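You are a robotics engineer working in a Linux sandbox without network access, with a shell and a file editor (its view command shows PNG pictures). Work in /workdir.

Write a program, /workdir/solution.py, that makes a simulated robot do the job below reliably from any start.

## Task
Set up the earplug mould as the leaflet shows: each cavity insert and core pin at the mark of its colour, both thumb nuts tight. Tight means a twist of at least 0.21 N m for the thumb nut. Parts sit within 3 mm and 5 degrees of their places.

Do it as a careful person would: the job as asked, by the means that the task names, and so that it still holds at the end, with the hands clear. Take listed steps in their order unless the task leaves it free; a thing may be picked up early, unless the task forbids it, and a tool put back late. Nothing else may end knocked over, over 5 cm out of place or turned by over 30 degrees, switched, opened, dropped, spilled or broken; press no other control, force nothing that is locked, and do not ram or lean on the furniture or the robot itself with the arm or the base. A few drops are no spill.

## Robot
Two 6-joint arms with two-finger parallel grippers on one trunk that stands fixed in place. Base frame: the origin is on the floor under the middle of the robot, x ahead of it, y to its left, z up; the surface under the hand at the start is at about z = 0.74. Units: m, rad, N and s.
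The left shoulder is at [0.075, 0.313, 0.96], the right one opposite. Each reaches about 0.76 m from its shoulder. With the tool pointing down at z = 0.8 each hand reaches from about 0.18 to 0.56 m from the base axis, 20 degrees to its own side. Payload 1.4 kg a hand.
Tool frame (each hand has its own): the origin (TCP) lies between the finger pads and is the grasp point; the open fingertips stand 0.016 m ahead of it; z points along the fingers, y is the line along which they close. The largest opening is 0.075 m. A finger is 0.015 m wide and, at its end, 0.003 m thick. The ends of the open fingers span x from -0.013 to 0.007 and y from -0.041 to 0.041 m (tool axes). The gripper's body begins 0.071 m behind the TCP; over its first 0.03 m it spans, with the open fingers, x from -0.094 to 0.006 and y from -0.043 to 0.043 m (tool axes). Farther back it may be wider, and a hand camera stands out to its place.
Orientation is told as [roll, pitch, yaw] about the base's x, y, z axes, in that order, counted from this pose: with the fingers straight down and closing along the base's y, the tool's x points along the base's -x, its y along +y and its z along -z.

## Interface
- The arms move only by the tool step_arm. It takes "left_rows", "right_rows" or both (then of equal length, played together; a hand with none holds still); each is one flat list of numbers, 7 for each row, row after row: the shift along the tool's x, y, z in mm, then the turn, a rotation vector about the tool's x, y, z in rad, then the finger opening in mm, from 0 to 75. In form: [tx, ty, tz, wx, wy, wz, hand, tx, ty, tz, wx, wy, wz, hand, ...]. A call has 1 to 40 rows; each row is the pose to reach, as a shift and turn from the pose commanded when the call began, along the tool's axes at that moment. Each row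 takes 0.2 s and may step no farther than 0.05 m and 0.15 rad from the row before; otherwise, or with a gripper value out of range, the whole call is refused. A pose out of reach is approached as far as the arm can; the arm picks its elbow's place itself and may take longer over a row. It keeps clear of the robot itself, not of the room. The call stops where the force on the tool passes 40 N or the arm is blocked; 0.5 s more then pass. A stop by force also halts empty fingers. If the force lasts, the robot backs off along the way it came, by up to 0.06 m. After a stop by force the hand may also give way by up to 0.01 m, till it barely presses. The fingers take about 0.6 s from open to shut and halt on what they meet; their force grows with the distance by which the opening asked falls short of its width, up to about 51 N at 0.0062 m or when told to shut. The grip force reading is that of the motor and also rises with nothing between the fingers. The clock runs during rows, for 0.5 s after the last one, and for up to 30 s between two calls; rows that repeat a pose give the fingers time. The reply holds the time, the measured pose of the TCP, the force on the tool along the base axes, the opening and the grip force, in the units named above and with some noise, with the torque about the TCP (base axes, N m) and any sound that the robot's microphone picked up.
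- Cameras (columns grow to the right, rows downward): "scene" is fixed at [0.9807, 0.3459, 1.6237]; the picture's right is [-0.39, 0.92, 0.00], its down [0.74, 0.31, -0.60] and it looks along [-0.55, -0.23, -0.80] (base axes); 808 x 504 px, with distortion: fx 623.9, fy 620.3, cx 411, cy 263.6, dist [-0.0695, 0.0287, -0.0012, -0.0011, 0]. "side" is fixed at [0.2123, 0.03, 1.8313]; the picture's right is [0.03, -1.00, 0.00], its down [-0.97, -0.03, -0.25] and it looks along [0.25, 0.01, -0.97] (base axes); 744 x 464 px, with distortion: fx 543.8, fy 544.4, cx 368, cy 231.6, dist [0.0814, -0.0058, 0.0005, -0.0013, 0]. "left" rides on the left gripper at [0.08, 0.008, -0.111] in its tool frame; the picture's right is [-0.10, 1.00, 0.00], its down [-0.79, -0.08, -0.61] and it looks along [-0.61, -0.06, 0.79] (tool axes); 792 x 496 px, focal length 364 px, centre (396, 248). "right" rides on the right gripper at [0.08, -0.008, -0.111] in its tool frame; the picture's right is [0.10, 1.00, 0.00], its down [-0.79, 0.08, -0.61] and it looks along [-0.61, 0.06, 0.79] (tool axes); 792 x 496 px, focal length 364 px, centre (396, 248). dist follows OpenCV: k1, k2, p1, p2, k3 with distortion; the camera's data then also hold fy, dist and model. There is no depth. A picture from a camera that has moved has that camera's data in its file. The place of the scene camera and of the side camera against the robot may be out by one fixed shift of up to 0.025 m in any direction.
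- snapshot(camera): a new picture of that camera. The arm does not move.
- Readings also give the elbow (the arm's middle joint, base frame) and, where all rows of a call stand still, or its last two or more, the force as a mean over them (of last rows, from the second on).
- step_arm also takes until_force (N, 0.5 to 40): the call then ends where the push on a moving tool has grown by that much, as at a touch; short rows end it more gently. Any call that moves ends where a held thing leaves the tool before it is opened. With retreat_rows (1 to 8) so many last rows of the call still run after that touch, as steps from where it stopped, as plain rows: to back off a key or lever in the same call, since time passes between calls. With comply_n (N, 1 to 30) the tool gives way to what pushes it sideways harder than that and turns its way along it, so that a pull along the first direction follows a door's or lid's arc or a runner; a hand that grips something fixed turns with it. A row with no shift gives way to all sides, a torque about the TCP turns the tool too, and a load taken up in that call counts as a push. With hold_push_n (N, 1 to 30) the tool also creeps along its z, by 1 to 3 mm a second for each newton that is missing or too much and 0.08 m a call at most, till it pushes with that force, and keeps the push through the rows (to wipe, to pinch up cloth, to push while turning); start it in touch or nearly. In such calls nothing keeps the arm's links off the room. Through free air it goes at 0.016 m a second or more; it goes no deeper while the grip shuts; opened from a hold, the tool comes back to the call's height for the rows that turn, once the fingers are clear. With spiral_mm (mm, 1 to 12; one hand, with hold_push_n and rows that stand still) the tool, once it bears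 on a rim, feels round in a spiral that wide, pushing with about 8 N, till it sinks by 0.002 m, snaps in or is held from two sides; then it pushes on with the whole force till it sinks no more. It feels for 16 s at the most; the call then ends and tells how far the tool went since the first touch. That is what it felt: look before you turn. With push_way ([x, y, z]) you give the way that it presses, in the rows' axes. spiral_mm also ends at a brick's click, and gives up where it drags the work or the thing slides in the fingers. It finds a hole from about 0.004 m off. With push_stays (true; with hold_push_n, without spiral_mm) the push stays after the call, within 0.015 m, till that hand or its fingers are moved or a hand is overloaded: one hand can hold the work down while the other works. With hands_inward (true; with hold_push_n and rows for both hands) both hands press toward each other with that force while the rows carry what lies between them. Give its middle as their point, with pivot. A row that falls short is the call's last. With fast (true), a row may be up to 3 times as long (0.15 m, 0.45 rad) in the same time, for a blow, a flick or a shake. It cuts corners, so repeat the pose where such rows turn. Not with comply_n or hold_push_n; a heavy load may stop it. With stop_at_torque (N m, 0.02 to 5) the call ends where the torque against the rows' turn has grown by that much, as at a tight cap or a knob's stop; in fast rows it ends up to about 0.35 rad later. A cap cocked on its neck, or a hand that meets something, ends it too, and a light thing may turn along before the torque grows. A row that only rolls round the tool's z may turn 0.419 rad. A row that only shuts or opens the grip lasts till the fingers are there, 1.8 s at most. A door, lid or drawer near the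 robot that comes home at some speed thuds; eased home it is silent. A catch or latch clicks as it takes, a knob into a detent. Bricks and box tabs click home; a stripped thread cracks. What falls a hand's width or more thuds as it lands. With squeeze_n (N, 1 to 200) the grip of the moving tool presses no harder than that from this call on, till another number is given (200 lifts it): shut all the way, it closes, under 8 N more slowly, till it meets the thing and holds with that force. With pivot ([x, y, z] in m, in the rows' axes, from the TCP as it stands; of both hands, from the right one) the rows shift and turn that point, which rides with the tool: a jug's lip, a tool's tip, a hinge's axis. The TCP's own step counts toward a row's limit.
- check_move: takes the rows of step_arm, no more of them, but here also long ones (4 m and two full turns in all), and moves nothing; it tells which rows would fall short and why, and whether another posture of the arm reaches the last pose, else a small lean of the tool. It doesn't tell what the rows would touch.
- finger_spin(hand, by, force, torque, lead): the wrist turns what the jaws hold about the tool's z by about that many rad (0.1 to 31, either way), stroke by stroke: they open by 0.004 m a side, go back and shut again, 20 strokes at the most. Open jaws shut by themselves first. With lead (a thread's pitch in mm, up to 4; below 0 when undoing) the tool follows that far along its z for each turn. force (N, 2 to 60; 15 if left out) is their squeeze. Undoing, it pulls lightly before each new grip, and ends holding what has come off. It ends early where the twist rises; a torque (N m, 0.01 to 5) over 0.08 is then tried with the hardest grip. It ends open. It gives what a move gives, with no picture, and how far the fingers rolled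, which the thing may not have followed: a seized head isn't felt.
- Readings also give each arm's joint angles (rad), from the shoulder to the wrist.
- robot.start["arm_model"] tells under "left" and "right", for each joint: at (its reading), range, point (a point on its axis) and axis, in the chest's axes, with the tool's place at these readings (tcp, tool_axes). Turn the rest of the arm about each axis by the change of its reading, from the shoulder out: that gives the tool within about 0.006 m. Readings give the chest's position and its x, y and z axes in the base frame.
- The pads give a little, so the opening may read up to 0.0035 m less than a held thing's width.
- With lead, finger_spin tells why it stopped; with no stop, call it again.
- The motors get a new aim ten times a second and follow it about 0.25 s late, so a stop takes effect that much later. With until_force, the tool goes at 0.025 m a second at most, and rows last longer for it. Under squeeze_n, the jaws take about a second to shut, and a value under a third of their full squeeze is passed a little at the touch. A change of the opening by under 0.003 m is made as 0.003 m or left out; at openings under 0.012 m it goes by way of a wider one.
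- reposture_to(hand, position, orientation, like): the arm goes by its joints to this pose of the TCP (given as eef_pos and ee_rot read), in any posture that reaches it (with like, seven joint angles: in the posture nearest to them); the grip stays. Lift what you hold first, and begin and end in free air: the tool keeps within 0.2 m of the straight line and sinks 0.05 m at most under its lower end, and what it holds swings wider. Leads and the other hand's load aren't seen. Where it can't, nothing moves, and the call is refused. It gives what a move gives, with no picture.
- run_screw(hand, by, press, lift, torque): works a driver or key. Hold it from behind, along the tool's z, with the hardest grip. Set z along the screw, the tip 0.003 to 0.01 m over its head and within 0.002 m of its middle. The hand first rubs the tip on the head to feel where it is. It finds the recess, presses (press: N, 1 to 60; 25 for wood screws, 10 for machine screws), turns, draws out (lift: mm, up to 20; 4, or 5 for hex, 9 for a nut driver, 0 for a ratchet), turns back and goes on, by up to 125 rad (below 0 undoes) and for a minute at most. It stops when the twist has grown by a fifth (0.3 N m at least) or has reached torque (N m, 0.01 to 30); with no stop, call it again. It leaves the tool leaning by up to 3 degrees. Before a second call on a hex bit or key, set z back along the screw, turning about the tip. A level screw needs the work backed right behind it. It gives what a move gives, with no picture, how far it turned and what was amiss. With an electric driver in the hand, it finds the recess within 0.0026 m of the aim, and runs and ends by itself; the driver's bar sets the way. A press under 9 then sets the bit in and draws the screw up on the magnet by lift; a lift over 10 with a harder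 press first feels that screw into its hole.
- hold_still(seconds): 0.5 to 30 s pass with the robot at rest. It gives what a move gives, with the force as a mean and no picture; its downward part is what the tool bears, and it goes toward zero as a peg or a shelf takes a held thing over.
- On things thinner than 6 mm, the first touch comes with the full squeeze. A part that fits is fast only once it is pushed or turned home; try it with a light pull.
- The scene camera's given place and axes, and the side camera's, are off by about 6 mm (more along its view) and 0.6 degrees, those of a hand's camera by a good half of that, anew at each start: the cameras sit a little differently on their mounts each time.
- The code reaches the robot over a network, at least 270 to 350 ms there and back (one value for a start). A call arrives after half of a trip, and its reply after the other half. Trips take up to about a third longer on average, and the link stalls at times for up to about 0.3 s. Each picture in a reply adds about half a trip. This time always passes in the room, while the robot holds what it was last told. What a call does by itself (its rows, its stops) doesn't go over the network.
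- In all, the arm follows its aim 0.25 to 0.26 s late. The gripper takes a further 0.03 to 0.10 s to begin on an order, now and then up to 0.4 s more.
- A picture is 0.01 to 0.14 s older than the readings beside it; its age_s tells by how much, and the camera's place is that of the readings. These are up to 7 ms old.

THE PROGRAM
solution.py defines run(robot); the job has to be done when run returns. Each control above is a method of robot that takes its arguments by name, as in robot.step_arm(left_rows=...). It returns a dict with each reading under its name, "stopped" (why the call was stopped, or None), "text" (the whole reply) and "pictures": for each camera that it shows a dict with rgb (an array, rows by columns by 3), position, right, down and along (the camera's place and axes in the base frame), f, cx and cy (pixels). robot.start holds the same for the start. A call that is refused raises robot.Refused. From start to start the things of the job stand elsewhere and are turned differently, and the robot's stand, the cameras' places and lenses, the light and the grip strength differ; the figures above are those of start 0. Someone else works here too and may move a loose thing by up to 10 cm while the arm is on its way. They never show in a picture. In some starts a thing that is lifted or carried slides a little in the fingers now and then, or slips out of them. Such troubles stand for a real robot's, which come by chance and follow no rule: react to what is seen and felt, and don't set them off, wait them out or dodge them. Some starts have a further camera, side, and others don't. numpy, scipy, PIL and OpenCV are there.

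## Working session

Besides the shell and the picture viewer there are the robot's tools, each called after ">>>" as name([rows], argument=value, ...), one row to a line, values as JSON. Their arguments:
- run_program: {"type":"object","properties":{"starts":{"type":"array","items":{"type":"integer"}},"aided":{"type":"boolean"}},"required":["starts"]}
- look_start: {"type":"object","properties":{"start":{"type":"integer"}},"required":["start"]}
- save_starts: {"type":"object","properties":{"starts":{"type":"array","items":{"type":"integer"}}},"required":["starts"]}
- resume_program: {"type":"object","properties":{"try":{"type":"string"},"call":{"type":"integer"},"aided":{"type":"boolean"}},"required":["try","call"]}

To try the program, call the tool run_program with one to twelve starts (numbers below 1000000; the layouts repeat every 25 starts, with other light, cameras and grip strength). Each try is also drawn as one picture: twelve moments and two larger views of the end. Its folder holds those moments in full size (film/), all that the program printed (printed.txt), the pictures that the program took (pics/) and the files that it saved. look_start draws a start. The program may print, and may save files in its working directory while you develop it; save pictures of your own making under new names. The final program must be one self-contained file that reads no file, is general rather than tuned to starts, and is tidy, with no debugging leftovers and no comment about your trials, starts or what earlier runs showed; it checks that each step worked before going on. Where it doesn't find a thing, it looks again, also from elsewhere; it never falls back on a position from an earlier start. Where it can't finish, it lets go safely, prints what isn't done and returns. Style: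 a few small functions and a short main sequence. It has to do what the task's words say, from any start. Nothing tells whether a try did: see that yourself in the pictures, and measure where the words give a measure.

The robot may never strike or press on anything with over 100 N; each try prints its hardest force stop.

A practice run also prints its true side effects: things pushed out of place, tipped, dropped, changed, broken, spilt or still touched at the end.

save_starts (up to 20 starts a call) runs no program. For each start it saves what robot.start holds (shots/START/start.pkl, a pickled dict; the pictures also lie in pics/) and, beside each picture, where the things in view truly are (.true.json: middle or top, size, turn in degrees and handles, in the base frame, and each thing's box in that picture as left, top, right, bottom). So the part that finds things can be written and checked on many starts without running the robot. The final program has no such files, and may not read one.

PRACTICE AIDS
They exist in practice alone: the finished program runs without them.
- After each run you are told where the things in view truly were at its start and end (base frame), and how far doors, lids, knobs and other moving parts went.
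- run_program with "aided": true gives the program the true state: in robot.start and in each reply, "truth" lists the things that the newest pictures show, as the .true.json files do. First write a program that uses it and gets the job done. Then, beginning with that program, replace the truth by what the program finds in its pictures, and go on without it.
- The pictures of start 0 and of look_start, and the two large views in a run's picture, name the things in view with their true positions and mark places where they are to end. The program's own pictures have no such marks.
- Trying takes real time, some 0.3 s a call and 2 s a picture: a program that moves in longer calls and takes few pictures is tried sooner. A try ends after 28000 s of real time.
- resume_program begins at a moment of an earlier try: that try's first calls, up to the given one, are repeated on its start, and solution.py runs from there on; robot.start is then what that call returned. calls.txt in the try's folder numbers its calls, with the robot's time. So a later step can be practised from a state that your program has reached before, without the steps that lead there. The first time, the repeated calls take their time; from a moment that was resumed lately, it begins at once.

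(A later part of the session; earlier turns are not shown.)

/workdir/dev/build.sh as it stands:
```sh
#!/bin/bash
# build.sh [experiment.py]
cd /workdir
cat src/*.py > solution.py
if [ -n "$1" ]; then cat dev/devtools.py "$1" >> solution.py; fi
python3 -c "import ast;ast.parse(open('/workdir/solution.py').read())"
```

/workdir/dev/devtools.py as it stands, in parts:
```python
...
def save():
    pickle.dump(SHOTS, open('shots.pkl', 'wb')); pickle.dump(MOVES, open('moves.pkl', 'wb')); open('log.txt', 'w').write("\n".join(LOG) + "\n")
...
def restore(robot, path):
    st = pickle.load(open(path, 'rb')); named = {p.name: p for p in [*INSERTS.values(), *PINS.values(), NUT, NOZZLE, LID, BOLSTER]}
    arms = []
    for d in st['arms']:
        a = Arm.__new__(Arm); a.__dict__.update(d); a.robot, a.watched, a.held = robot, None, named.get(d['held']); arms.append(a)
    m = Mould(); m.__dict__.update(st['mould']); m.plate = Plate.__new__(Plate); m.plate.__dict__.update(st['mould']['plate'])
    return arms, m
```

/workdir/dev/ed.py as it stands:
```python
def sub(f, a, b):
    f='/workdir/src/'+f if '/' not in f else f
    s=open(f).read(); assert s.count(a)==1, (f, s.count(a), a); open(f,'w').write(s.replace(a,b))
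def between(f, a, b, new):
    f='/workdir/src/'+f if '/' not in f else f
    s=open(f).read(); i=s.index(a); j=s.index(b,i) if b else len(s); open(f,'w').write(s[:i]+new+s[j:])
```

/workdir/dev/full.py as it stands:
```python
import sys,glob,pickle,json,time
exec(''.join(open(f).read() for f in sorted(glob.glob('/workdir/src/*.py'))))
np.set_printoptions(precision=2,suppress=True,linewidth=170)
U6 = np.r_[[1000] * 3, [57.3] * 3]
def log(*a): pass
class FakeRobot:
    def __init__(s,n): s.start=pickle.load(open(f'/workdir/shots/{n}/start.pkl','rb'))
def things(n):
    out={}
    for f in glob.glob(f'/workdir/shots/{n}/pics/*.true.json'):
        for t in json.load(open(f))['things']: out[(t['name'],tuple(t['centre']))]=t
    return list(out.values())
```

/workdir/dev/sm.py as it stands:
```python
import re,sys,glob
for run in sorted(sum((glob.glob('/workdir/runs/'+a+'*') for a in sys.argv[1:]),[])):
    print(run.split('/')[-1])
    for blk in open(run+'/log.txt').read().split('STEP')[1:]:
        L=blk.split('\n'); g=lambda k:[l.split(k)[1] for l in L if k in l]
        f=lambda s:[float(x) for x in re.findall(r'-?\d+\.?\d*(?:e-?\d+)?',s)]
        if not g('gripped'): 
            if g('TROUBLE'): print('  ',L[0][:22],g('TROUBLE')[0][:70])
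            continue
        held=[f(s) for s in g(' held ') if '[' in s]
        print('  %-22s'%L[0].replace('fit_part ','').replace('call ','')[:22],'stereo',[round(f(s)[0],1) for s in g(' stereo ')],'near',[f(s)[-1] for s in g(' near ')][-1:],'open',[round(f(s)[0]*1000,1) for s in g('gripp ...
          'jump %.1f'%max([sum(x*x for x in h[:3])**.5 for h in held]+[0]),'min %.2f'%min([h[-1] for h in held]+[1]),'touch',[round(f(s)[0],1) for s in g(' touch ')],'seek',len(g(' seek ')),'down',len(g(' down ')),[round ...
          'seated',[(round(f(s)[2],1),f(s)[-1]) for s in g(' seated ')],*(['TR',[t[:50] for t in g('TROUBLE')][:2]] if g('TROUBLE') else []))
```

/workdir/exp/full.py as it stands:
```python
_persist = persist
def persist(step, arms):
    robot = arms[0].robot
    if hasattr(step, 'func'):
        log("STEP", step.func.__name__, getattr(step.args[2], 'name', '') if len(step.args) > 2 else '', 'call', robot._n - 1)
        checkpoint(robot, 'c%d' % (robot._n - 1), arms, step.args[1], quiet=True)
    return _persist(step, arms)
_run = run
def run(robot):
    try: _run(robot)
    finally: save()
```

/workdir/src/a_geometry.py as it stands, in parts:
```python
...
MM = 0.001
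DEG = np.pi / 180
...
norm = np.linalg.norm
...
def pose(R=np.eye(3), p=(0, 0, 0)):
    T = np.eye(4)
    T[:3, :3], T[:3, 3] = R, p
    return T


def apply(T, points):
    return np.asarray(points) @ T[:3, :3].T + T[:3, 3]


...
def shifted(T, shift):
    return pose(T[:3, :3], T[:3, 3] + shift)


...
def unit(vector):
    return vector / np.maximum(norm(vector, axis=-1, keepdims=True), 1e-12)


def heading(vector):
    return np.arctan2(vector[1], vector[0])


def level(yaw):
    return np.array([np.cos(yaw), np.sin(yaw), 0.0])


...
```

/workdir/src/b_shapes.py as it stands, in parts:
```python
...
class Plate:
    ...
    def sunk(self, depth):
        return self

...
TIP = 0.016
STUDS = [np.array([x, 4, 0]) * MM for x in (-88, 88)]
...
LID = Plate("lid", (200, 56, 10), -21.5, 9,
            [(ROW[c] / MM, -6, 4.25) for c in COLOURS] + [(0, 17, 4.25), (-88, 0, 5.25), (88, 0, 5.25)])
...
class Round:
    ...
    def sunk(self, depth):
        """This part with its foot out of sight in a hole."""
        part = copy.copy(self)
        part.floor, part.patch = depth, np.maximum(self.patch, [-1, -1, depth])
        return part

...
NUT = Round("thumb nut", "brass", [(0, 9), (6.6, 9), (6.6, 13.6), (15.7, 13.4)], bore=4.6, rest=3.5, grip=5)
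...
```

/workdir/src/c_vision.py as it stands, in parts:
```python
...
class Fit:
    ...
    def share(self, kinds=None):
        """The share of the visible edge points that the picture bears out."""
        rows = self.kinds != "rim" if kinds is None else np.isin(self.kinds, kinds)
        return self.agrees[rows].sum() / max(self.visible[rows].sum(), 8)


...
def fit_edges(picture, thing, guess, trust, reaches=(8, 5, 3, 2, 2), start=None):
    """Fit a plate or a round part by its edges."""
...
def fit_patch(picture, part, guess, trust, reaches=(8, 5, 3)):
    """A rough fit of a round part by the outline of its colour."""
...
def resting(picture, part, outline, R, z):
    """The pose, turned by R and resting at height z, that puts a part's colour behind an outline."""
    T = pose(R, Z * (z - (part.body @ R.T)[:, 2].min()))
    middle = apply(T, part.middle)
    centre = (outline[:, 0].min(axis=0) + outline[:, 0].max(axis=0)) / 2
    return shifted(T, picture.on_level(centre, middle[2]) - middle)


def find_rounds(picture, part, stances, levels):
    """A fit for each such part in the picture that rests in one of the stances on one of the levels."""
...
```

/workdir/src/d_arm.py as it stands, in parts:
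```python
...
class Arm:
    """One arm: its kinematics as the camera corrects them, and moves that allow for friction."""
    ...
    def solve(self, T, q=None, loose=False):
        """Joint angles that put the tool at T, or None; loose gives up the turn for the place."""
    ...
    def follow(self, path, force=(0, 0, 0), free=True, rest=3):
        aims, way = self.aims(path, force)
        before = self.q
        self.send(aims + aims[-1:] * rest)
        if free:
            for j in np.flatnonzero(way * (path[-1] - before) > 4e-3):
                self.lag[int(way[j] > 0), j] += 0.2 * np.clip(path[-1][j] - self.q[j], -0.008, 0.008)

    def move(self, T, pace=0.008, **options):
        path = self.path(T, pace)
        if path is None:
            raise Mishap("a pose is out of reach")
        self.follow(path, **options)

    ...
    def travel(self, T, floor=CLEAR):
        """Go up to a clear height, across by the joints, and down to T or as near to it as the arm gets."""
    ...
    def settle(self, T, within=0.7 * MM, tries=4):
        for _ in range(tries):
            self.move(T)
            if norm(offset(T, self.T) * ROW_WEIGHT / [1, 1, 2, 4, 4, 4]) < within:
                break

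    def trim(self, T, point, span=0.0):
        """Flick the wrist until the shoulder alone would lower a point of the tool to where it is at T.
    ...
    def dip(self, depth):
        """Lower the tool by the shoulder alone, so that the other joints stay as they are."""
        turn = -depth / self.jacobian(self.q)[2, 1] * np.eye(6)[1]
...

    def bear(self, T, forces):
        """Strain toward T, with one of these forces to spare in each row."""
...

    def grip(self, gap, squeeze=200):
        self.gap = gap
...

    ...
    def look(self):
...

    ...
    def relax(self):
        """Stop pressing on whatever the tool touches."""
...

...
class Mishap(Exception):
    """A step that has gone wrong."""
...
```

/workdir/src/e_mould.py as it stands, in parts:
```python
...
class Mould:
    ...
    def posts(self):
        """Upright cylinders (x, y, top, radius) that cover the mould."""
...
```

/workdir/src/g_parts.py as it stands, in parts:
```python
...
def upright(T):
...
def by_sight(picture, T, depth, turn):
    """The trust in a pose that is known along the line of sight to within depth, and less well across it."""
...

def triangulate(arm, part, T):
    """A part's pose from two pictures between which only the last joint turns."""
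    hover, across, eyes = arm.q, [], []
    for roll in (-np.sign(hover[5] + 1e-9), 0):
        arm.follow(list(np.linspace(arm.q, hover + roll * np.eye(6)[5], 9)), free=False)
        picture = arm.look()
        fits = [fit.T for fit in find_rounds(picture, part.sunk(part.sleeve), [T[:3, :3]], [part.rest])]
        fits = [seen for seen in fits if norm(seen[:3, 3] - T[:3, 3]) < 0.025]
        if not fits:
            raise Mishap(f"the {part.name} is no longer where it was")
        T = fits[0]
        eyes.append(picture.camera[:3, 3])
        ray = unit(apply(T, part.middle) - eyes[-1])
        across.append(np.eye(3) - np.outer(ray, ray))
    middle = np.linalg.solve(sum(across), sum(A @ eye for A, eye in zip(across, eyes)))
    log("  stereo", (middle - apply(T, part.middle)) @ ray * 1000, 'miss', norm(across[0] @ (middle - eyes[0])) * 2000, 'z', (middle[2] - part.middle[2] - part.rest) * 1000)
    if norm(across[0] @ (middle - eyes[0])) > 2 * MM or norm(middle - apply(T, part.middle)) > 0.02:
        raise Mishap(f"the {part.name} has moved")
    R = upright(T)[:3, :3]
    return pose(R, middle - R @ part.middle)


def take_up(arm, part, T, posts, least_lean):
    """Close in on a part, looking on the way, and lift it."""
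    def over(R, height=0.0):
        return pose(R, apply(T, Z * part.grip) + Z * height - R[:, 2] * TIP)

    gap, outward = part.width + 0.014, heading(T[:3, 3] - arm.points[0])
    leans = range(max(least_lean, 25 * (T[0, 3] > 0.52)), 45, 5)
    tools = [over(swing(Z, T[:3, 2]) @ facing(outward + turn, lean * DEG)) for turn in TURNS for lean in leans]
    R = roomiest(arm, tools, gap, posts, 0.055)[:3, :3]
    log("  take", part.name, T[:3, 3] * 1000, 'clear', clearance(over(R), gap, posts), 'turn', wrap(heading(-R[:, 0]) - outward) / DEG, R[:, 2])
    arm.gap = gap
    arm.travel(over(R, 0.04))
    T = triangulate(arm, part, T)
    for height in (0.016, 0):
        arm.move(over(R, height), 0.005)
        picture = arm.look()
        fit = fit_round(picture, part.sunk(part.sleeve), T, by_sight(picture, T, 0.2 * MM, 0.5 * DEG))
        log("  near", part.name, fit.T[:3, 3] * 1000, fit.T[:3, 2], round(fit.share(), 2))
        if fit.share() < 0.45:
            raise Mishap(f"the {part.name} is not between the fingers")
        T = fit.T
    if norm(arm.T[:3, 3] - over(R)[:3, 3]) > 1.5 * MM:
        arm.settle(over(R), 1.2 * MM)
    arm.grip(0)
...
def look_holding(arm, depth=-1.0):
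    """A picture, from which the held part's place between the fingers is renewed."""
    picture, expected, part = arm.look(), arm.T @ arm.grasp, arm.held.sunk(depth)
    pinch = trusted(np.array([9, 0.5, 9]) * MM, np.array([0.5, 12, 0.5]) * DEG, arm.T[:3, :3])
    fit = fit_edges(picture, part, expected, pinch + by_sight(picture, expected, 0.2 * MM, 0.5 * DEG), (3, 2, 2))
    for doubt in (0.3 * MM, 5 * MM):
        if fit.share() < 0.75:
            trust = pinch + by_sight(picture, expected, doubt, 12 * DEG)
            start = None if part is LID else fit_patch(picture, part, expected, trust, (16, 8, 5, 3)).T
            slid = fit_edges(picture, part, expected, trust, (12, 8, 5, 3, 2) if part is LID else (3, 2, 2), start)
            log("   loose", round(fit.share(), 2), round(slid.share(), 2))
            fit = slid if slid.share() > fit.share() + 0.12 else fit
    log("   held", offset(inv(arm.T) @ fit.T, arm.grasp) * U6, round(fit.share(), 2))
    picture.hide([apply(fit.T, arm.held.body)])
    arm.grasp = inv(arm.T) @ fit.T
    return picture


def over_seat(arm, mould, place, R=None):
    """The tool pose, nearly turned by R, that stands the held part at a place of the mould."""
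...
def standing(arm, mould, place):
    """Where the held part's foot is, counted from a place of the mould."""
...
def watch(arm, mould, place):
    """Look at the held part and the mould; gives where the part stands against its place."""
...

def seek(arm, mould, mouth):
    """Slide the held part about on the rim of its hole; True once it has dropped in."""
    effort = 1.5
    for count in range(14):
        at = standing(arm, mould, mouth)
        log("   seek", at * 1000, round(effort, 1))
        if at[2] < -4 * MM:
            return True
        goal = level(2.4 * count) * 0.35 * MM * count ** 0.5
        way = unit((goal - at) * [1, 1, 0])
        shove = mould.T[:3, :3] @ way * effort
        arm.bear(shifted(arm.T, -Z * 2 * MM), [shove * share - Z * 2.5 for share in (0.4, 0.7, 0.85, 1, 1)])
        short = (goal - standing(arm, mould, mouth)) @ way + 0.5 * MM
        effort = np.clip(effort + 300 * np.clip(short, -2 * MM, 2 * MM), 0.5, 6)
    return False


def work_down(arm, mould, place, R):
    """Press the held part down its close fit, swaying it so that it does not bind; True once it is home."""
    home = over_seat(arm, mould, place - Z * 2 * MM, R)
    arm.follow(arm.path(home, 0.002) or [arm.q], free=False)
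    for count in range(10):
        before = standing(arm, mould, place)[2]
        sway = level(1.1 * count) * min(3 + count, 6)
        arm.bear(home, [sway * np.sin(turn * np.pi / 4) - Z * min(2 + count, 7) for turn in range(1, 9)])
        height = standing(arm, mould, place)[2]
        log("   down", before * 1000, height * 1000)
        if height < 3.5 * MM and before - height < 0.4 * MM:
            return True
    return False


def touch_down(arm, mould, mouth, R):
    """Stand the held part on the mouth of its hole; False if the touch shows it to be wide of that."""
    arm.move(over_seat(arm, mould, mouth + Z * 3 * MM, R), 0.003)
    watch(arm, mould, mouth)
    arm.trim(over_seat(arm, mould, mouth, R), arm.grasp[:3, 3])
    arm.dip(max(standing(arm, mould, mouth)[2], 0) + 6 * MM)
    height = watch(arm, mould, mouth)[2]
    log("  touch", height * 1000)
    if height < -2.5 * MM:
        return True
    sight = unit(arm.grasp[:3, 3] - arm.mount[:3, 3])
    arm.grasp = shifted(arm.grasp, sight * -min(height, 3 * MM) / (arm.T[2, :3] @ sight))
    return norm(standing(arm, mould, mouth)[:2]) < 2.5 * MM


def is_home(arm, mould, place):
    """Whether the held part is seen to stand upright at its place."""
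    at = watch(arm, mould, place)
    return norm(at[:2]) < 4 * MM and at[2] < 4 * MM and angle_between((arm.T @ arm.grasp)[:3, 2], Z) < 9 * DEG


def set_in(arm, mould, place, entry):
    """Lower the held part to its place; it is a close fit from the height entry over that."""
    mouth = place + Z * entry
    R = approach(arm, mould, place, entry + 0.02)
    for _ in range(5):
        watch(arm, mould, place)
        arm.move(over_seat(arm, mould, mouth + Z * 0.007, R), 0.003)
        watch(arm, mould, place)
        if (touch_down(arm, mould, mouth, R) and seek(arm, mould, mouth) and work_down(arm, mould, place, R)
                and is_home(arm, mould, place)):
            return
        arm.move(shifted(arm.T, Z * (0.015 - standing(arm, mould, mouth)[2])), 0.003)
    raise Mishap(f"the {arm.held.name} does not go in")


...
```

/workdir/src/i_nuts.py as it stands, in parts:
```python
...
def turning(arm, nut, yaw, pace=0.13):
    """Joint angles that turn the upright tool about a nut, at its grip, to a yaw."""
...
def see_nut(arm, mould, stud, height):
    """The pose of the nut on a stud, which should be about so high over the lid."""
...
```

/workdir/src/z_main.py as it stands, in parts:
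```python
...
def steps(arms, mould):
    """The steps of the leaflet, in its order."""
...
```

```bash
cd /workdir && python3 - <<'E'
exec(open('dev/ed.py').read())
between('g_parts.py','def triangulate','def take_up','''def triangulate(arm, part, T):
    """A part's pose from two pictures between which only the last joint turns."""
    first, part = arm.look(), part.sunk(part.sleeve)
    fits = [fit.T for fit in find_rounds(first, part, [T[:3, :3]], [part.rest])]
    fits = [seen for seen in fits if norm(seen[:3, 3] - T[:3, 3]) < 0.025]
    if not fits:
        raise Mishap(f"the {part.name} is no longer where it was")
    arm.follow(list(np.linspace(arm.q, arm.q - np.copysign(0.6, arm.q[5]) * np.eye(6)[5], 6)), free=False)
    second, seen = arm.look(), fits[0]
    for reaches in (16, 8, 5, 3), (5, 3):
        trust = by_sight(second, seen, 2 * MM, 0.5 * DEG)
        fit = fit_edges(second, part, seen, trust, (3, 2, 2), fit_patch(second, part, seen, trust, reaches).T)
        seen = fit.T
    eyes = [picture.camera[:3, 3] for picture in (first, second)]
    rays = [unit(apply(T, part.middle) - eye) for T, eye in zip((fits[0], seen), eyes)]
    across = [np.eye(3) - np.outer(ray, ray) for ray in rays]
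    middle = np.linalg.solve(sum(across), sum(A @ eye for A, eye in zip(across, eyes)))
    log("  stereo", (middle - apply(fits[0], part.middle)) @ rays[0] * 1000, 'miss', norm(across[0] @ (middle - eyes[0])) * 2000, 'z', (middle[2] - part.middle[2] - part.rest) * 1000, fit.share())
    if fit.share() < 0.5 or norm(across[0] @ (middle - eyes[0])) > 2 * MM or norm(middle - apply(T, part.middle)) > 0.03:
        raise Mishap(f"the {part.name} has moved")
    R = upright(fits[0])[:3, :3]
    return pose(R, middle - R @ part.middle)


''')
sub('g_parts.py','''    arm.travel(over(R, 0.04))
    T = triangulate(arm, part, T)
    for height in (0.016, 0):
        arm.move(over(R, height), 0.005)
''','''    arm.travel(shifted(over(R, 0.045), -0.008 * R[:, 0]))
    T = triangulate(arm, part, T)
    arm.move(over(R, 0.035), 0.02)
    for height in (0.016, 0):
        arm.move(over(R, height), 0.005)
''')
between('g_parts.py','    fit = fit_edges(picture, part, expected, pinch + by_sight(picture, expected, 0.2','    log("   held"','''    fit = fit_edges(picture, part, expected, pinch + by_sight(picture, expected, 0.4 * MM, 0.5 * DEG), (3, 2, 2))
    for turn in (0.5 * DEG, 12 * DEG):
        if fit.share() < 0.65:
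            trust = pinch + by_sight(picture, expected, 4 * MM, turn)
            start = None if part is LID else fit_patch(picture, part, expected, trust, (16, 8, 5, 3)).T
            slid = fit_edges(picture, part, expected, trust, (12, 8, 5, 3, 2) if part is LID else (3, 2, 2), start)
            log("   loose", round(fit.share(), 2), round(slid.share(), 2))
            fit = slid if slid.share() > fit.share() + 0.2 else fit
''')
between('g_parts.py','def seek','def work_down','''def seek(arm, mould, mouth, spread):
    """Slide the held part about on the rim of its hole; True once it has dropped in."""
    effort = 1.5
    for count in range(10):
        at = standing(arm, mould, mouth)
        log("   seek", at * 1000, round(effort, 1))
        if at[2] < -4 * MM or norm(at[:2]) > 3.5 * MM:
            break
        goal = level(2.4 * count) * spread * count ** 0.5
        way = unit((goal - at) * [1, 1, 0])
        shove = mould.T[:3, :3] @ way * effort
        arm.bear(shifted(arm.T, -Z * 2 * MM), [shove * share - Z * 2.5 for share in (0.4, 0.7, 0.85, 1, 1)])
        short = (goal - standing(arm, mould, mouth)) @ way + 0.5 * MM
        effort = np.clip(effort + 300 * np.clip(short, -2 * MM, 2 * MM), 0.5, 4)
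    return standing(arm, mould, mouth)[2] < -4 * MM


''')
between('g_parts.py','def touch_down','def is_home','''def touch_down(arm, mould, mouth, R):
    """Stand the held part on the mouth of its hole."""
    for height in (7 * MM, 3 * MM):
        arm.move(over_seat(arm, mould, mouth + Z * height, R), 0.003)
        watch(arm, mould, mouth)
    arm.trim(over_seat(arm, mould, mouth, R), arm.grasp[:3, 3])
    arm.dip(max(standing(arm, mould, mouth)[2], 0) + 6 * MM)
    height = watch(arm, mould, mouth)[2]
    log("  touch", height * 1000)


''')
between('g_parts.py','    for _ in range(5):\n        watch(arm, mould, place)','        arm.move(shifted(arm.T, Z * (0.015','''    for attempt in range(5):
        watch(arm, mould, place)
        touch_down(arm, mould, mouth, R)
        if (seek(arm, mould, mouth, (0.4 + 0.15 * attempt) * MM) and work_down(arm, mould, place, R)
                and is_home(arm, mould, place)):
            return
''')
sub('h_lid.py','seek(arm, mould, mouth)','seek(arm, mould, mouth, 0.5 * MM)')
E
dev/build.sh exp/full.py; grep -n "Z \* (0.015" -B8 -A3 src/g_parts.py
```

```text
244-    mouth = place + Z * entry
245-    R = approach(arm, mould, place, entry + 0.02)
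246-    for attempt in range(5):
247-        watch(arm, mould, place)
248-        touch_down(arm, mould, mouth, R)
249-        if (seek(arm, mould, mouth, (0.4 + 0.15 * attempt) * MM) and work_down(arm, mould, place, R)
250-                and is_home(arm, mould, place)):
251-            return
252:        arm.move(shifted(arm.T, Z * (0.015 - standing(arm, mould, mouth)[2])), 0.003)
253-    raise Mishap(f"the {arm.held.name} does not go in")
254-
255-
```

>>> run_program(starts=[30])

```text
start 30: the program ran to its end; ended at 1616 s after 763 calls; force stops 0; side effects: none; picture: runs/039_start30/film.png
truly, at the start (base frame, m): mould bolster middle [0.499, -0.023, 0.773], turned 4.0 degrees; cavity insert middle [0.464, 0.183, 0.758], turned -89.0 degrees; core pin middle [0.584, 0.17, 0.764], turned -89.0 degrees; cavity insert middle [0.461, 0.278, 0.758], turned -89.0 degrees; core pin middle [0.539, 0.168, 0.764], turned -89.0 degrees; cavity insert middle [0.465, 0.135, 0.758], turned -89.0 degrees; core pin middle [0.582, 0.249, 0.764], turned -89.0 degrees; cavity insert middle [0.462, 0.231, 0.758], turned -89.0 degrees; core pin middle [0.537, 0.248, 0.764], turned -89.0 degrees; mould lid plate middle [0.556, -0.252, 0.761], turned -80.0 degrees; filling nozzle middle [0.457, -0.269, 0.76], turned -80.0 degrees; thumb nut middle [0.447, -0.21, 0.752], turned -80.0 degrees; thumb nut middle [0.468, -0.328, 0.752], turned -80.0 degrees; plate tray middle [0.507, -0.26, 0.748], turned -80.0 degrees; insert tray middle [0.518, 0.208, 0.754], turned -89.0 degrees
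truly, at the end (base frame, m): mould bolster middle [0.357, -0.099, 0.773], turned 35.0 degrees; cavity insert middle [0.32, -0.128, 0.768], turned -140.0 degrees; core pin middle [0.32, -0.128, 0.788], turned -133.0 degrees; cavity insert middle [0.346, -0.11, 0.768], turned -90.0 degrees; core pin middle [0.346, -0.11, 0.788], turned -129.0 degrees; cavity insert middle [0.372, -0.091, 0.768], turned 163.0 degrees; core pin middle [0.372, -0.091, 0.788], turned -142.0 degrees; cavity insert middle [0.398, -0.073, 0.768], turned -75.0 degrees; core pin middle [0.398, -0.073, 0.788], turned -139.0 degrees; mould lid plate middle [0.355, -0.095, 0.787], turned 35.0 degrees; filling nozzle middle [0.345, -0.081, 0.798], turned -127.0 degrees; thumb nut middle [0.283, -0.146, 0.8], turned -42.0 degrees; thumb nut middle [0.427, -0.045, 0.8], turned -32.0 degrees; plate tray middle [0.507, -0.26, 0.748], turned -80.0 degrees; insert tray middle [0.518, 0.208, 0.754], turned -89.0 degrees
thumb nut tight: the wrist reads 0.46 N m
thumb nut tight: the wrist reads 0.49 N m
the mould is set up
```

```bash
cd /workdir && python3 dev/sm.py 039; grep -E "stereo|tighten|  nut" runs/039_start30/log.txt | cut -c1-150; cp solution.py dev/sol_039.py
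```

```text
039_start30
   green insert 56       stereo [-0.0] near [0.88] open [22.5] jump 0.5 min 0.92 touch [-2.8] seek 2 down 2 [-0.3] seated [(0.5, 0.97)]
   blue insert 95        stereo [1.1] near [0.85] open [22.8] jump 0.4 min 0.87 touch [-4.7] seek 1 down 2 [-0.6] seated [(0.4, 0.81)]
   red insert 130        stereo [1.2] near [0.85] open [22.5] jump 0.4 min 0.86 touch [-2.9] seek 2 down 2 [0.1] seated [(0.3, 0.92)]
   purple insert 165     stereo [0.7] near [0.87] open [22.5] jump 0.4 min 0.91 touch [-5.9] seek 1 down 2 [-0.2] seated [(0.3, 0.9)]
   fit_lid  200          stereo [] near [] open [55.8] jump 0.8 min 0.63 touch [] seek 1 down 1 [-1.0] seated [(-0.3, 0.98)]
   fit_nut  231          stereo [1.9] near [0.84] open [26.7] jump 0.4 min 0.73 touch [-6.8] seek 1 down 1 [-0.0] seated []
   fit_nut  405          stereo [4.3] near [0.57] open [26.4] jump 0.6 min 0.79 touch [-3.5] seek 2 down 2 [0.0] seated []
   green pin 570         stereo [13.7] near [0.79] open [14.7] jump 0.6 min 0.93 touch [-4.8] seek 1 down 2 [-1.0] seated [(0.3, 0.74)]
   blue pin 613          stereo [12.3] near [0.79] open [14.7] jump 0.4 min 0.94 touch [-5.6] seek 1 down 1 [-0.1] seated [(0.3, 0.79)]
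   red pin 649           stereo [14.0] near [0.72] open [14.4] jump 0.3 min 0.90 touch [-5.9] seek 1 down 2 [-0.5] seated [(0.5, 0.74)]
   purple pin 687        stereo [14.8] near [0.83] open [14.4] jump 0.4 min 0.90 touch [-4.1] seek 1 down 2 [-0.6] seated [(0.5, 0.85)]
   nozzle 726            stereo [-2.6] near [0.81] open [18.9] jump 0.4 min 0.65 touch [-3.3] seek 2 down 1 [-0.7] seated [(-1.4, 0.89)]
[21]   stereo -0.0031745032437025594 miss 0.307553478445404 z -1.4488536508879823 0.7422680412371134
[34]   stereo 1.0733099621732245 miss 0.4757942363347265 z -1.4911932106986825 0.7938144329896907
[47]   stereo 1.2038778880464374 miss 0.41314354484890126 z -2.240986301263348 0.93
[60]   stereo 0.717572561144534 miss 0.5678433081190257 z -2.142766359380488 0.8316831683168316
[83]   stereo 1.905541561133649 miss 0.1361178960380757 z -2.2041815009389287 0.7469879518072289
[93]   nut [-0.55 -0.49  7.64] 0.76 [0.19 1.67 1.44]
[94]   nut [-0.48 -0.62  7.37] 0.74 [0.22 3.27 1.4 ]
[95]   nut [-0.47 -0.31  6.13] 0.67 [0.52 3.07 2.63]
[96]   nut [-0.55 -0.43  5.63] 0.74 [-0.03  2.77  2.71]
[97]   nut [-0.5  -0.42  5.07] 0.72 [0.24 2.71 2.42]
[98]   nut [-0.57 -0.3   4.08] 0.72 [1.   3.15 3.06]
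[99]   nut [-0.72 -0.35  3.88] 0.83 [0.89 2.84 2.33]
[100]   nut [-0.59 -0.42  3.27] 0.7 [0.98 3.54 2.66]
[101]   nut [-0.57 -0.44  2.6 ] 0.76 [0.8  2.84 2.36]
[101]    tighten 48.8 0.12
[102]   nut [-0.57 -0.41  1.87] 0.79 [0.42 3.25 2.79]
[102]    tighten 49.0 0.08
[103]   nut [-0.48 -0.37  1.23] 0.77 [0.67 3.36 3.42]
[103]    tighten 53.0 0.08
[104]   nut [-0.38 -0.47  0.99] 0.74 [0.46 3.09 2.47]
[104]    tighten 46.4 0.08
[105]   nut [-0.5  -0.43  0.17] 0.74 [0.24 3.13 2.47]
[105]    tighten 31.7 0.32
[105]    tighten 24.1 0.35
[105]    tighten 21.2 0.37
[105]    tighten 17.9 0.38
[105]    tighten 13.7 0.41
[105]    tighten 13.2 0.46
[105]    tighten 11.4 0.46
[105]    tighten 8.4 0.45
[108]   stereo 4.334760433629207 miss 0.2112878867233268 z -2.3794830039476356 0.7093023255813954
[118]   nut [-0.12 -0.4   7.82] 0.65 [-0.48  0.49 -3.36]
[119]   nut [-0.13 -0.49  7.44] 0.71 [-1.73  0.87 -0.53]
[120]   nut [-0.07 -0.51  6.86] 0.76 [-1.22  2.48 -0.15]
[121]   nut [-0.05 -0.57  6.35] 0.69 [-1.04  1.79  0.12]
[122]   nut [-0.26 -0.72  6.04] 0.77 [-1.36  1.71  0.43]
[123]   nut [-0.18 -0.6   5.05] 0.71 [-0.81  1.49  0.54]
[124]   nut [-0.11 -0.54  4.26] 0.64 [-1.28  2.02  1.03]
[125]   nut [-0.22 -0.73  3.92] 0.77 [-1.23  2.44 -0.07]
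[126]   nut [-0.24 -0.6   3.08] 0.79 [-1.12  1.9   0.32]
[127]   nut [-0.22 -0.48  2.22] 0.73 [-0.65  0.95  1.  ]
[128]   nut [-0.07 -0.41  1.52] 0.72 [-0.64  1.97  0.2 ]
[129]   nut [-0.28 -0.59  1.12] 0.84 [-0.43  1.95  0.81]
[129]    tighten 45.7 0.24
[129]    tighten 40.8 0.23
[129]    tighten 34.2 0.26
[129]    tighten 35.2 0.28
[129]    tighten 26.6 0.3
[129]    tighten 29.5 0.31
[129]    tighten 23.8 0.34
[129]    tighten 22.3 0.38
[129]    tighten 19.3 0.38
[129]    tighten 17.1 0.43
[130]   nut [-0.32 -0.63  0.81] 0.62 [-0.6   2.14  1.78]
[130]    tighten 18.9 0.48
[130]    tighten 21.4 0.4
[130]    tighten 22.4 0.4
[130]    tighten 20.6 0.4
[130]    tighten 23.5 0.39
[130]    tighten 24.1 0.36
[130]    tighten 27.8 0.34
[130]    tighten 28.0 0.32
[130]    tighten 32.2 0.27
[130]    tighten 36.7 0.25
[131]   nut [-0.21 -0.43  0.43] 0.64 [-0.19  0.13  0.95]
[131]    tighten 17.9 0.54
[131]    tighten 13.7 0.49
[131]    tighten 15.6 0.45
[135]   stereo 13.673720519007091 miss 0.5218700152906306 z -6.175067189008621 0.6666666666666666
[149]   stereo 12.255488171181586 miss 1.2083894632914742 z -5.111629730944256 0.7592592592592593
[162]   stereo 14.021102640284736 miss 0.8174710496022378 z -7.4497564427631335 0.6296296296296297
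[176]   stereo 14.75157365086465 miss 0.4046979176674913 z -6.419513016478362 0.7777777777777778
[190]   stereo -2.5639317383299214 miss 0.13361322712611662 z -1.7013176280635811 0.9493670886075949
```

View /workdir/runs/039_start30/film.png

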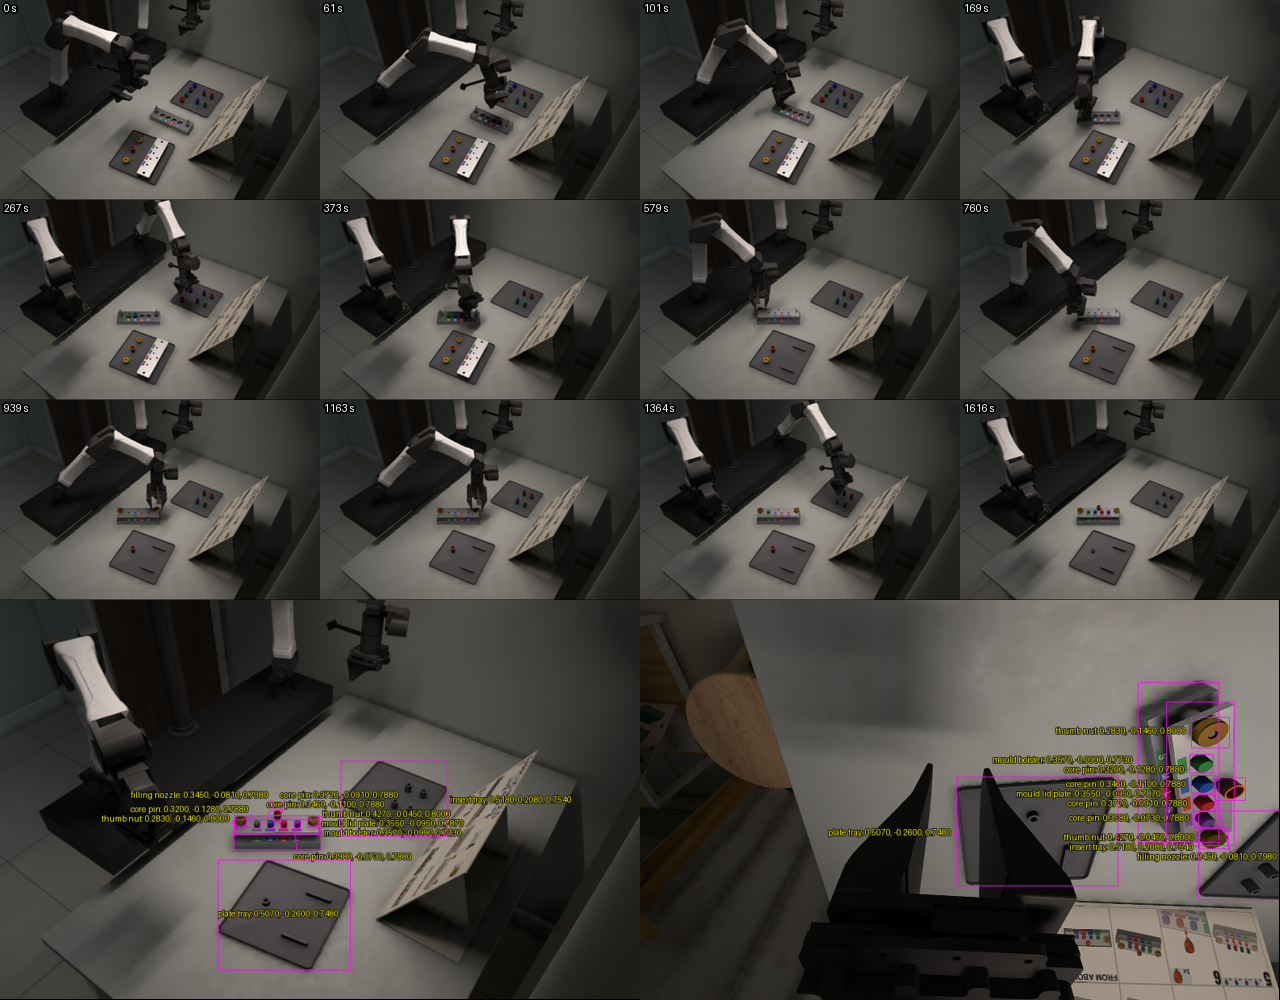

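```bash
cd /workdir && sed -n '/\[129\]/,/\[132\]/p' runs/039_start30/log.txt | grep -v tighten | cut -c1-150 | head -30; cat > exp/e14.py <<'E'
_send = Arm.send
WATCH = []
def send(self, aims):
    _send(self, aims)
    if WATCH:
        t = self.robot.snapshot(camera='scene').get('truth') or []
        t = t.get('things', t) if isinstance(t, dict) else t
        nuts = [(round(x['yaw'], 1), x['centre']) for x in t if x['name'] == 'thumb nut' and x['centre'][0] > 0.4]
        b = [x['yaw'] for x in t if 'lid' in x['name']]
        log('      true', nuts, b, 'yaw %.1f' % (heading(-self.T[:3, 0]) / DEG), 'open %.1f' % (self.opening * 1000), self.T[:3, 3] * 1000, self.reply['right_wrist_torque'], self.reply['right_ft_force'])
Arm.send = send
_tighten = tighten
def tighten(arm):
    WATCH[:] = [1] * bool(arm.T[2, 3] < 0.8155 + 0.1)
    try: return _tighten(arm)
    finally: WATCH[:] = []
def run(robot):
    try:
        arms, mould = restore(robot, '/workdir/runs/039_start30/c405.pkl')
        list(steps(arms, mould))[9][1]()
    finally: save()
E
dev/build.sh exp/e14.py
```

```text
[129]    track [-0.06  0.   -0.3   0.03  0.02  0.04] 0.94 226
[129]   nut [-0.28 -0.59  1.12] 0.84 [-0.43  1.95  0.81]
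[129]    twist 0.22
[130]    track [-0.35 -0.08  0.04 -0.03  0.09 -0.06] 0.96 229
[130]   nut [-0.32 -0.63  0.81] 0.62 [-0.6   2.14  1.78]
[130]    twist 0.23
[131]    track [ 0.7  -0.3  -0.45 -0.03 -0.    0.06] 0.95 229
[131]   nut [-0.21 -0.43  0.43] 0.64 [-0.19  0.13  0.95]
[131]    twist 0.25
[131] STEP fit_part green pin call 570
[133]   take green pin [598.76 169.58 750.02] clear 0.009186382561701345 turn 0.0 [ 0.41 -0.1  -0.91]
[135]   stereo 13.673720519007091 miss 0.5218700152906306 z -6.175067189008621 0.6666666666666666
[136]   near green pin [597.59 168.16 740.72] [-0. -0.  1.] 0.79
[137]   near green pin [597.34 167.45 740.77] [-0. -0.  1.] 0.79
[137]   gripped 0.0147
[138]    held [ 0.59 -0.04  0.05 -0.13  0.17  0.06] 1.0
[138]   place clear 0.0015257838131256252 turn -0.16998790021690885 view 246
[139]    held [ 0.05  0.05 -0.12 -0.08  0.03  0.04] 1.0
[139]    learn 10 0.8 [1.06 0.52 1.63 2.48 0.26 0.77] [ -0.02  -5.81 -16.45 -39.15  12.9   27.44]
[140]    held [ 0.14  0.04 -0.11 -0.06  0.11  0.03] 1.0
[140]    track [ 0.19 -0.27  0.66 -0.34  0.01 -0.26] 0.37 119
[140]    track [-2.73 -2.84  0.34 -0.07  0.17 -0.34] 0.89 267
[140]   at [ 3.52  1.42 40.89]
[141]    held [ 0.11 -0.03 -0.12 -0.02  0.12  0.01] 1.0
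[141]    track [-1.08 -0.34 -0.07  0.14 -0.07  0.05] 0.91 245
[141]   at [0.13 0.05 7.88]
[142]    held [ 0.11  0.07 -0.1  -0.04  0.08  0.02] 1.0
[142]    track [ 0.05 -0.32  0.2   0.06 -0.03  0.01] 0.93 245
[142]   at [0.02 0.8  2.98]
[142]    trim 5 [0.09 0.01 0.  ]
```

>>> resume_program(try="039_start30", call=405, aided=true)

```text
start 30: the program ran to its end; ended at 1193 s after 137 calls; force stops 0; side effects: none; picture: runs/040_start30/film.png
truly, at the start (base frame, m): mould bolster middle [0.499, -0.023, 0.773], turned 4.0 degrees; cavity insert middle [0.464, 0.183, 0.758], turned -89.0 degrees; core pin middle [0.584, 0.17, 0.764], turned -89.0 degrees; cavity insert middle [0.461, 0.278, 0.758], turned -89.0 degrees; core pin middle [0.539, 0.168, 0.764], turned -89.0 degrees; cavity insert middle [0.465, 0.135, 0.758], turned -89.0 degrees; core pin middle [0.582, 0.249, 0.764], turned -89.0 degrees; cavity insert middle [0.462, 0.231, 0.758], turned -89.0 degrees; core pin middle [0.537, 0.248, 0.764], turned -89.0 degrees; mould lid plate middle [0.556, -0.252, 0.761], turned -80.0 degrees; filling nozzle middle [0.457, -0.269, 0.76], turned -80.0 degrees; thumb nut middle [0.447, -0.21, 0.752], turned -80.0 degrees; thumb nut middle [0.468, -0.328, 0.752], turned -80.0 degrees; plate tray middle [0.507, -0.26, 0.748], turned -80.0 degrees; insert tray middle [0.518, 0.208, 0.754], turned -89.0 degrees
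truly, at the end (base frame, m): mould bolster middle [0.357, -0.099, 0.773], turned 35.0 degrees; cavity insert middle [0.32, -0.128, 0.768], turned -140.0 degrees; core pin middle [0.584, 0.17, 0.764], turned -89.0 degrees; cavity insert middle [0.346, -0.11, 0.768], turned -90.0 degrees; core pin middle [0.539, 0.168, 0.764], turned -89.0 degrees; cavity insert middle [0.372, -0.091, 0.768], turned 163.0 degrees; core pin middle [0.582, 0.249, 0.764], turned -89.0 degrees; cavity insert middle [0.398, -0.073, 0.768], turned -75.0 degrees; core pin middle [0.537, 0.248, 0.764], turned -89.0 degrees; mould lid plate middle [0.355, -0.095, 0.787], turned 35.0 degrees; filling nozzle middle [0.457, -0.269, 0.76], turned -80.0 degrees; thumb nut middle [0.283, -0.146, 0.8], turned -42.0 degrees; thumb nut middle [0.427, -0.044, 0.8], turned -14.0 degrees; plate tray middle [0.507, -0.26, 0.748], turned -80.0 degrees; insert tray middle [0.518, 0.208, 0.754], turned -89.0 degrees; leaflet middle [0.771, 0.044, 0.873], turned -89.0 degrees
thumb nut tight: the wrist reads 0.45 N m
```

```bash
cd /workdir && grep -E "true|tighten|twist|  nut" runs/040_start30/log.txt | cut -c1-170 | tail -62; python3 - <<'E'
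import json,glob
print(open(glob.glob('/workdir/shots/0/pics/*scene.true.json')[0]).read()[:900])
E
```

```text
[12]   nut [-0.07 -0.38  7.98] 0.71 [-2.17  0.2  -3.08]
[12]    twist 0.13
[13]   nut [ 0.05 -0.35  7.45] 0.72 [-0.45  0.87 -0.33]
[13]    twist 0.15
[14]   nut [-0.09 -0.58  6.9 ] 0.71 [-0.49  0.47  0.51]
[14]    twist 0.16
[15]   nut [-0.16 -0.58  6.24] 0.76 [-0.35  0.61  0.74]
[15]    twist 0.19
[16]   nut [-0.22 -0.71  5.87] 0.76 [-0.8   0.82  0.13]
[16]    twist 0.18
[17]   nut [-0.1  -0.32  4.73] 0.64 [ 0.3  -0.12  1.01]
[17]    twist 0.15
[18]   nut [-0.1  -0.42  4.27] 0.67 [-0.1   0.62  0.24]
[18]    twist 0.14
[19]   nut [-0.05 -0.49  3.76] 0.72 [ 0.37 -0.1   1.4 ]
[19]    twist 0.15
[20]   nut [-0.24 -0.5   2.91] 0.72 [-0.09 -0.22  0.8 ]
[20]    twist 0.12
[21]   nut [-0.13 -0.51  2.4 ] 0.74 [-0.46  0.44  0.97]
[21]    twist 0.16
[22]   nut [-0.23 -0.39  1.55] 0.67 [-0.4  -0.12  0.71]
[22]    twist 0.23
[22]       true [(167.0, [0.427, -0.044, 0.801])] [35.0] yaw -56.9 open 26.7 [437.68 -44.74 814.51] [0.01, -0.02, -0.11] [-0.9, -0.3, -0.6]
[22]       true [(165.0, [0.427, -0.044, 0.801])] [35.0] yaw -59.9 open 26.1 [438.16 -44.36 814.5 ] [0.26, -0.26, 0.12] [-0.8, -1.1, -0.3]
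[22]    tighten 51.9 0.12
[23]   nut [-0.2  -0.49  0.92] 0.69 [-0.72  0.31  0.89]
[23]    twist 0.29
[23]       true [(-2.0, [0.427, -0.044, 0.8])] [35.0] yaw -56.2 open 27.3 [438.36 -45.55 813.7 ] [-0.01, 0.01, -0.02] [0.5, -1.0, 0.4]
[23]       true [(-4.0, [0.427, -0.044, 0.8])] [35.0] yaw -58.4 open 26.7 [438.52 -45.34 813.72] [0.2, -0.28, 0.3] [-1.6, -2.1, 0.1]
[23]    tighten 37.3 0.3
[23]       true [(-6.0, [0.427, -0.044, 0.8])] [35.0] yaw -60.2 open 26.7 [438.6  -45.25 813.73] [0.29, -0.34, 0.32] [-1.5, -1.6, 0.1]
[23]    tighten 32.0 0.32
[23]       true [(-8.0, [0.427, -0.044, 0.8])] [35.0] yaw -61.7 open 26.7 [438.44 -45.35 813.74] [0.26, -0.43, 0.31] [-0.9, -1.5, -0.5]
[23]    tighten 26.8 0.31
[23]       true [(-9.0, [0.427, -0.044, 0.8])] [35.0] yaw -63.3 open 26.7 [438.46 -45.37 813.74] [0.29, -0.47, 0.34] [-1.8, -2.5, -0.6]
[23]    tighten 27.5 0.34
[23]       true [(-10.0, [0.427, -0.044, 0.8])] [35.0] yaw -64.6 open 26.7 [438.24 -45.55 813.73] [0.25, -0.47, 0.39] [-2.2, -2.1, 0.0]
[23]    tighten 21.9 0.39
[23]       true [(-11.0, [0.427, -0.044, 0.8])] [35.0] yaw -65.7 open 26.7 [438.3  -45.6  813.73] [0.28, -0.49, 0.42] [-2.1, -2.0, 0.0]
[23]    tighten 20.8 0.42
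[23]       true [(-12.0, [0.427, -0.044, 0.8])] [35.0] yaw -66.8 open 26.7 [438.74 -45.44 813.66] [0.27, -0.51, 0.43] [0.0, -1.0, -0.7]
[23]    tighten 18.4 0.43
[23]       true [(-13.0, [0.427, -0.044, 0.8])] [35.0] yaw -67.9 open 26.7 [438.73 -45.56 813.65] [0.33, -0.43, 0.47] [-2.0, -2.2, 0.1]
[23]    tighten 19.1 0.47
[23]       true [(-14.0, [0.427, -0.044, 0.8])] [35.0] yaw -68.8 open 27.0 [438.63 -45.72 813.64] [0.31, -0.47, 0.44] [-2.5, -1.1, 0.3]
[23]    tighten 15.6 0.44
{"time_s": 0.0, "things": [{"name": "mould bolster", "centre": [0.492, 0.081, 0.773], "size": [0.21, 0.068, 0.066], "yaw": -145.0, "tilt": 0, "foot_top_z": [0.74, 0.806], "box": [337, 261, 402, 387]}, {"name": "cavity insert", "centre": [0.457, 0.294, 0.758], "size": [0.024, 0.024, 0.028], "yaw": -96.0, "tilt": 0, "foot_top_z": [0.744, 0.772], "box": [491, 337, 508, 358]}, {"name": "core pin", "centre": [0.575, 0.267, 0.764], "size": [0.016, 0.016, 0.036], "yaw": -96.0, "tilt": 0, "foot_top_z": [0.746, 0.782], "box": [452, 394, 464, 407]}, {"name": "cavity insert", "centre": [0.466, 0.39, 0.758], "size": [0.024, 0.024, 0.028], "yaw": -96.0, "tilt": 0, "foot_top_z": [0.744, 0.772], "box": [547, 362, 565, 384]}, {"name": "core pin", "centre": [0.53, 0.271, 0.764], "size": [0.016, 0.016, 0.036], "yaw": -96.0, "tilt": 0, "foot_top_z": [0.746, 0.782], "box": [466, 370, 477, 383]}, {"name": "c
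```

```bash
cd /workdir && cat > exp/e15.py <<'E'
def state(arm):
    t = arm.robot.snapshot(camera='scene').get('truth') or []
    t = t.get('things', t) if isinstance(t, dict) else t
    nuts = [x['yaw'] for x in t if x['name'] == 'thumb nut' and x['centre'][0] > 0.4]
    return '%s yaw %.1f op %.1f' % (nuts, heading(-arm.T[:3, 0]) / DEG, arm.opening * 1000), np.array(arm.reply['right_wrist_torque']), np.array(arm.reply['right_ft_force'])
def series(arm, winds):
    for w in winds:
        q = arm.q.copy()
        arm.send([arm.resting() + w * np.eye(6)[5]] * 3)
        log('w', w, (arm.q - q) * 1000, *state(arm), arm.reply.get('sound') or '')
def regrip(arm, mould, stud):
    arm.relax(); arm.grip(0.044)
    arm.follow(turning(arm, mould.T @ pose(p=stud), 0.3), free=False, rest=2)
    nut = see_nut(arm, mould, stud, 0)
    arm.settle(pose(arm.T[:3, :3], apply(nut, Z * (NUT.grip + TIP))), MM, 2)
    arm.grip(0); arm.relax(); log('grip', *state(arm))
def run(robot):
    try:
        arms, mould = restore(robot, '/workdir/runs/039_start30/c570.pkl'); arm = arms[1]
        mould.plate.posts = mould.plate.posts[:-1]
        stud = STUDS[1] * X
        regrip(arm, mould, stud)
        series(arm, [-0.04, -0.05, -0.06] + [-0.07] * 3 + [-0.085] * 12)
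        regrip(arm, mould, stud)
        series(arm, [-0.085] * 6)
        regrip(arm, mould, stud)
        series(arm, [0.085] * 12)
        regrip(arm, mould, stud)
        series(arm, [0.085] * 12)
        regrip(arm, mould, stud)
        series(arm, [0.085] * 4 + [0.1] * 6 + [0.115] * 4)
    finally: save()
E
dev/build.sh exp/e15.py
```

```text
(no output)
```

>>> resume_program(try="039_start30", call=570, aided=true)

```text
start 30: the program ran to its end; ended at 1434 s after 167 calls; force stops 0; side effects: mould nut is still touched; picture: runs/041_start30/film.png
truly, at the start (base frame, m): mould bolster middle [0.499, -0.023, 0.773], turned 4.0 degrees; cavity insert middle [0.464, 0.183, 0.758], turned -89.0 degrees; core pin middle [0.584, 0.17, 0.764], turned -89.0 degrees; cavity insert middle [0.461, 0.278, 0.758], turned -89.0 degrees; core pin middle [0.539, 0.168, 0.764], turned -89.0 degrees; cavity insert middle [0.465, 0.135, 0.758], turned -89.0 degrees; core pin middle [0.582, 0.249, 0.764], turned -89.0 degrees; cavity insert middle [0.462, 0.231, 0.758], turned -89.0 degrees; core pin middle [0.537, 0.248, 0.764], turned -89.0 degrees; mould lid plate middle [0.556, -0.252, 0.761], turned -80.0 degrees; filling nozzle middle [0.457, -0.269, 0.76], turned -80.0 degrees; thumb nut middle [0.447, -0.21, 0.752], turned -80.0 degrees; thumb nut middle [0.468, -0.328, 0.752], turned -80.0 degrees; plate tray middle [0.507, -0.26, 0.748], turned -80.0 degrees; insert tray middle [0.518, 0.208, 0.754], turned -89.0 degrees
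truly, at the end (base frame, m): mould bolster middle [0.357, -0.099, 0.773], turned 35.0 degrees; core pin middle [0.584, 0.17, 0.764], turned -89.0 degrees; core pin middle [0.539, 0.168, 0.764], turned -89.0 degrees; cavity insert middle [0.372, -0.091, 0.768], turned 163.0 degrees; core pin middle [0.582, 0.249, 0.764], turned -89.0 degrees; cavity insert middle [0.398, -0.072, 0.768], turned -75.0 degrees; core pin middle [0.537, 0.248, 0.764], turned -89.0 degrees; mould lid plate middle [0.355, -0.095, 0.787], turned 35.0 degrees; filling nozzle middle [0.457, -0.269, 0.76], turned -80.0 degrees; thumb nut middle [0.283, -0.146, 0.8], turned -42.0 degrees; thumb nut middle [0.427, -0.044, 0.8], turned -38.0 degrees; plate tray middle [0.507, -0.26, 0.748], turned -80.0 degrees; insert tray middle [0.518, 0.208, 0.754], turned -89.0 degrees; leaflet middle [0.771, 0.044, 0.873], turned -89.0 degrees
```

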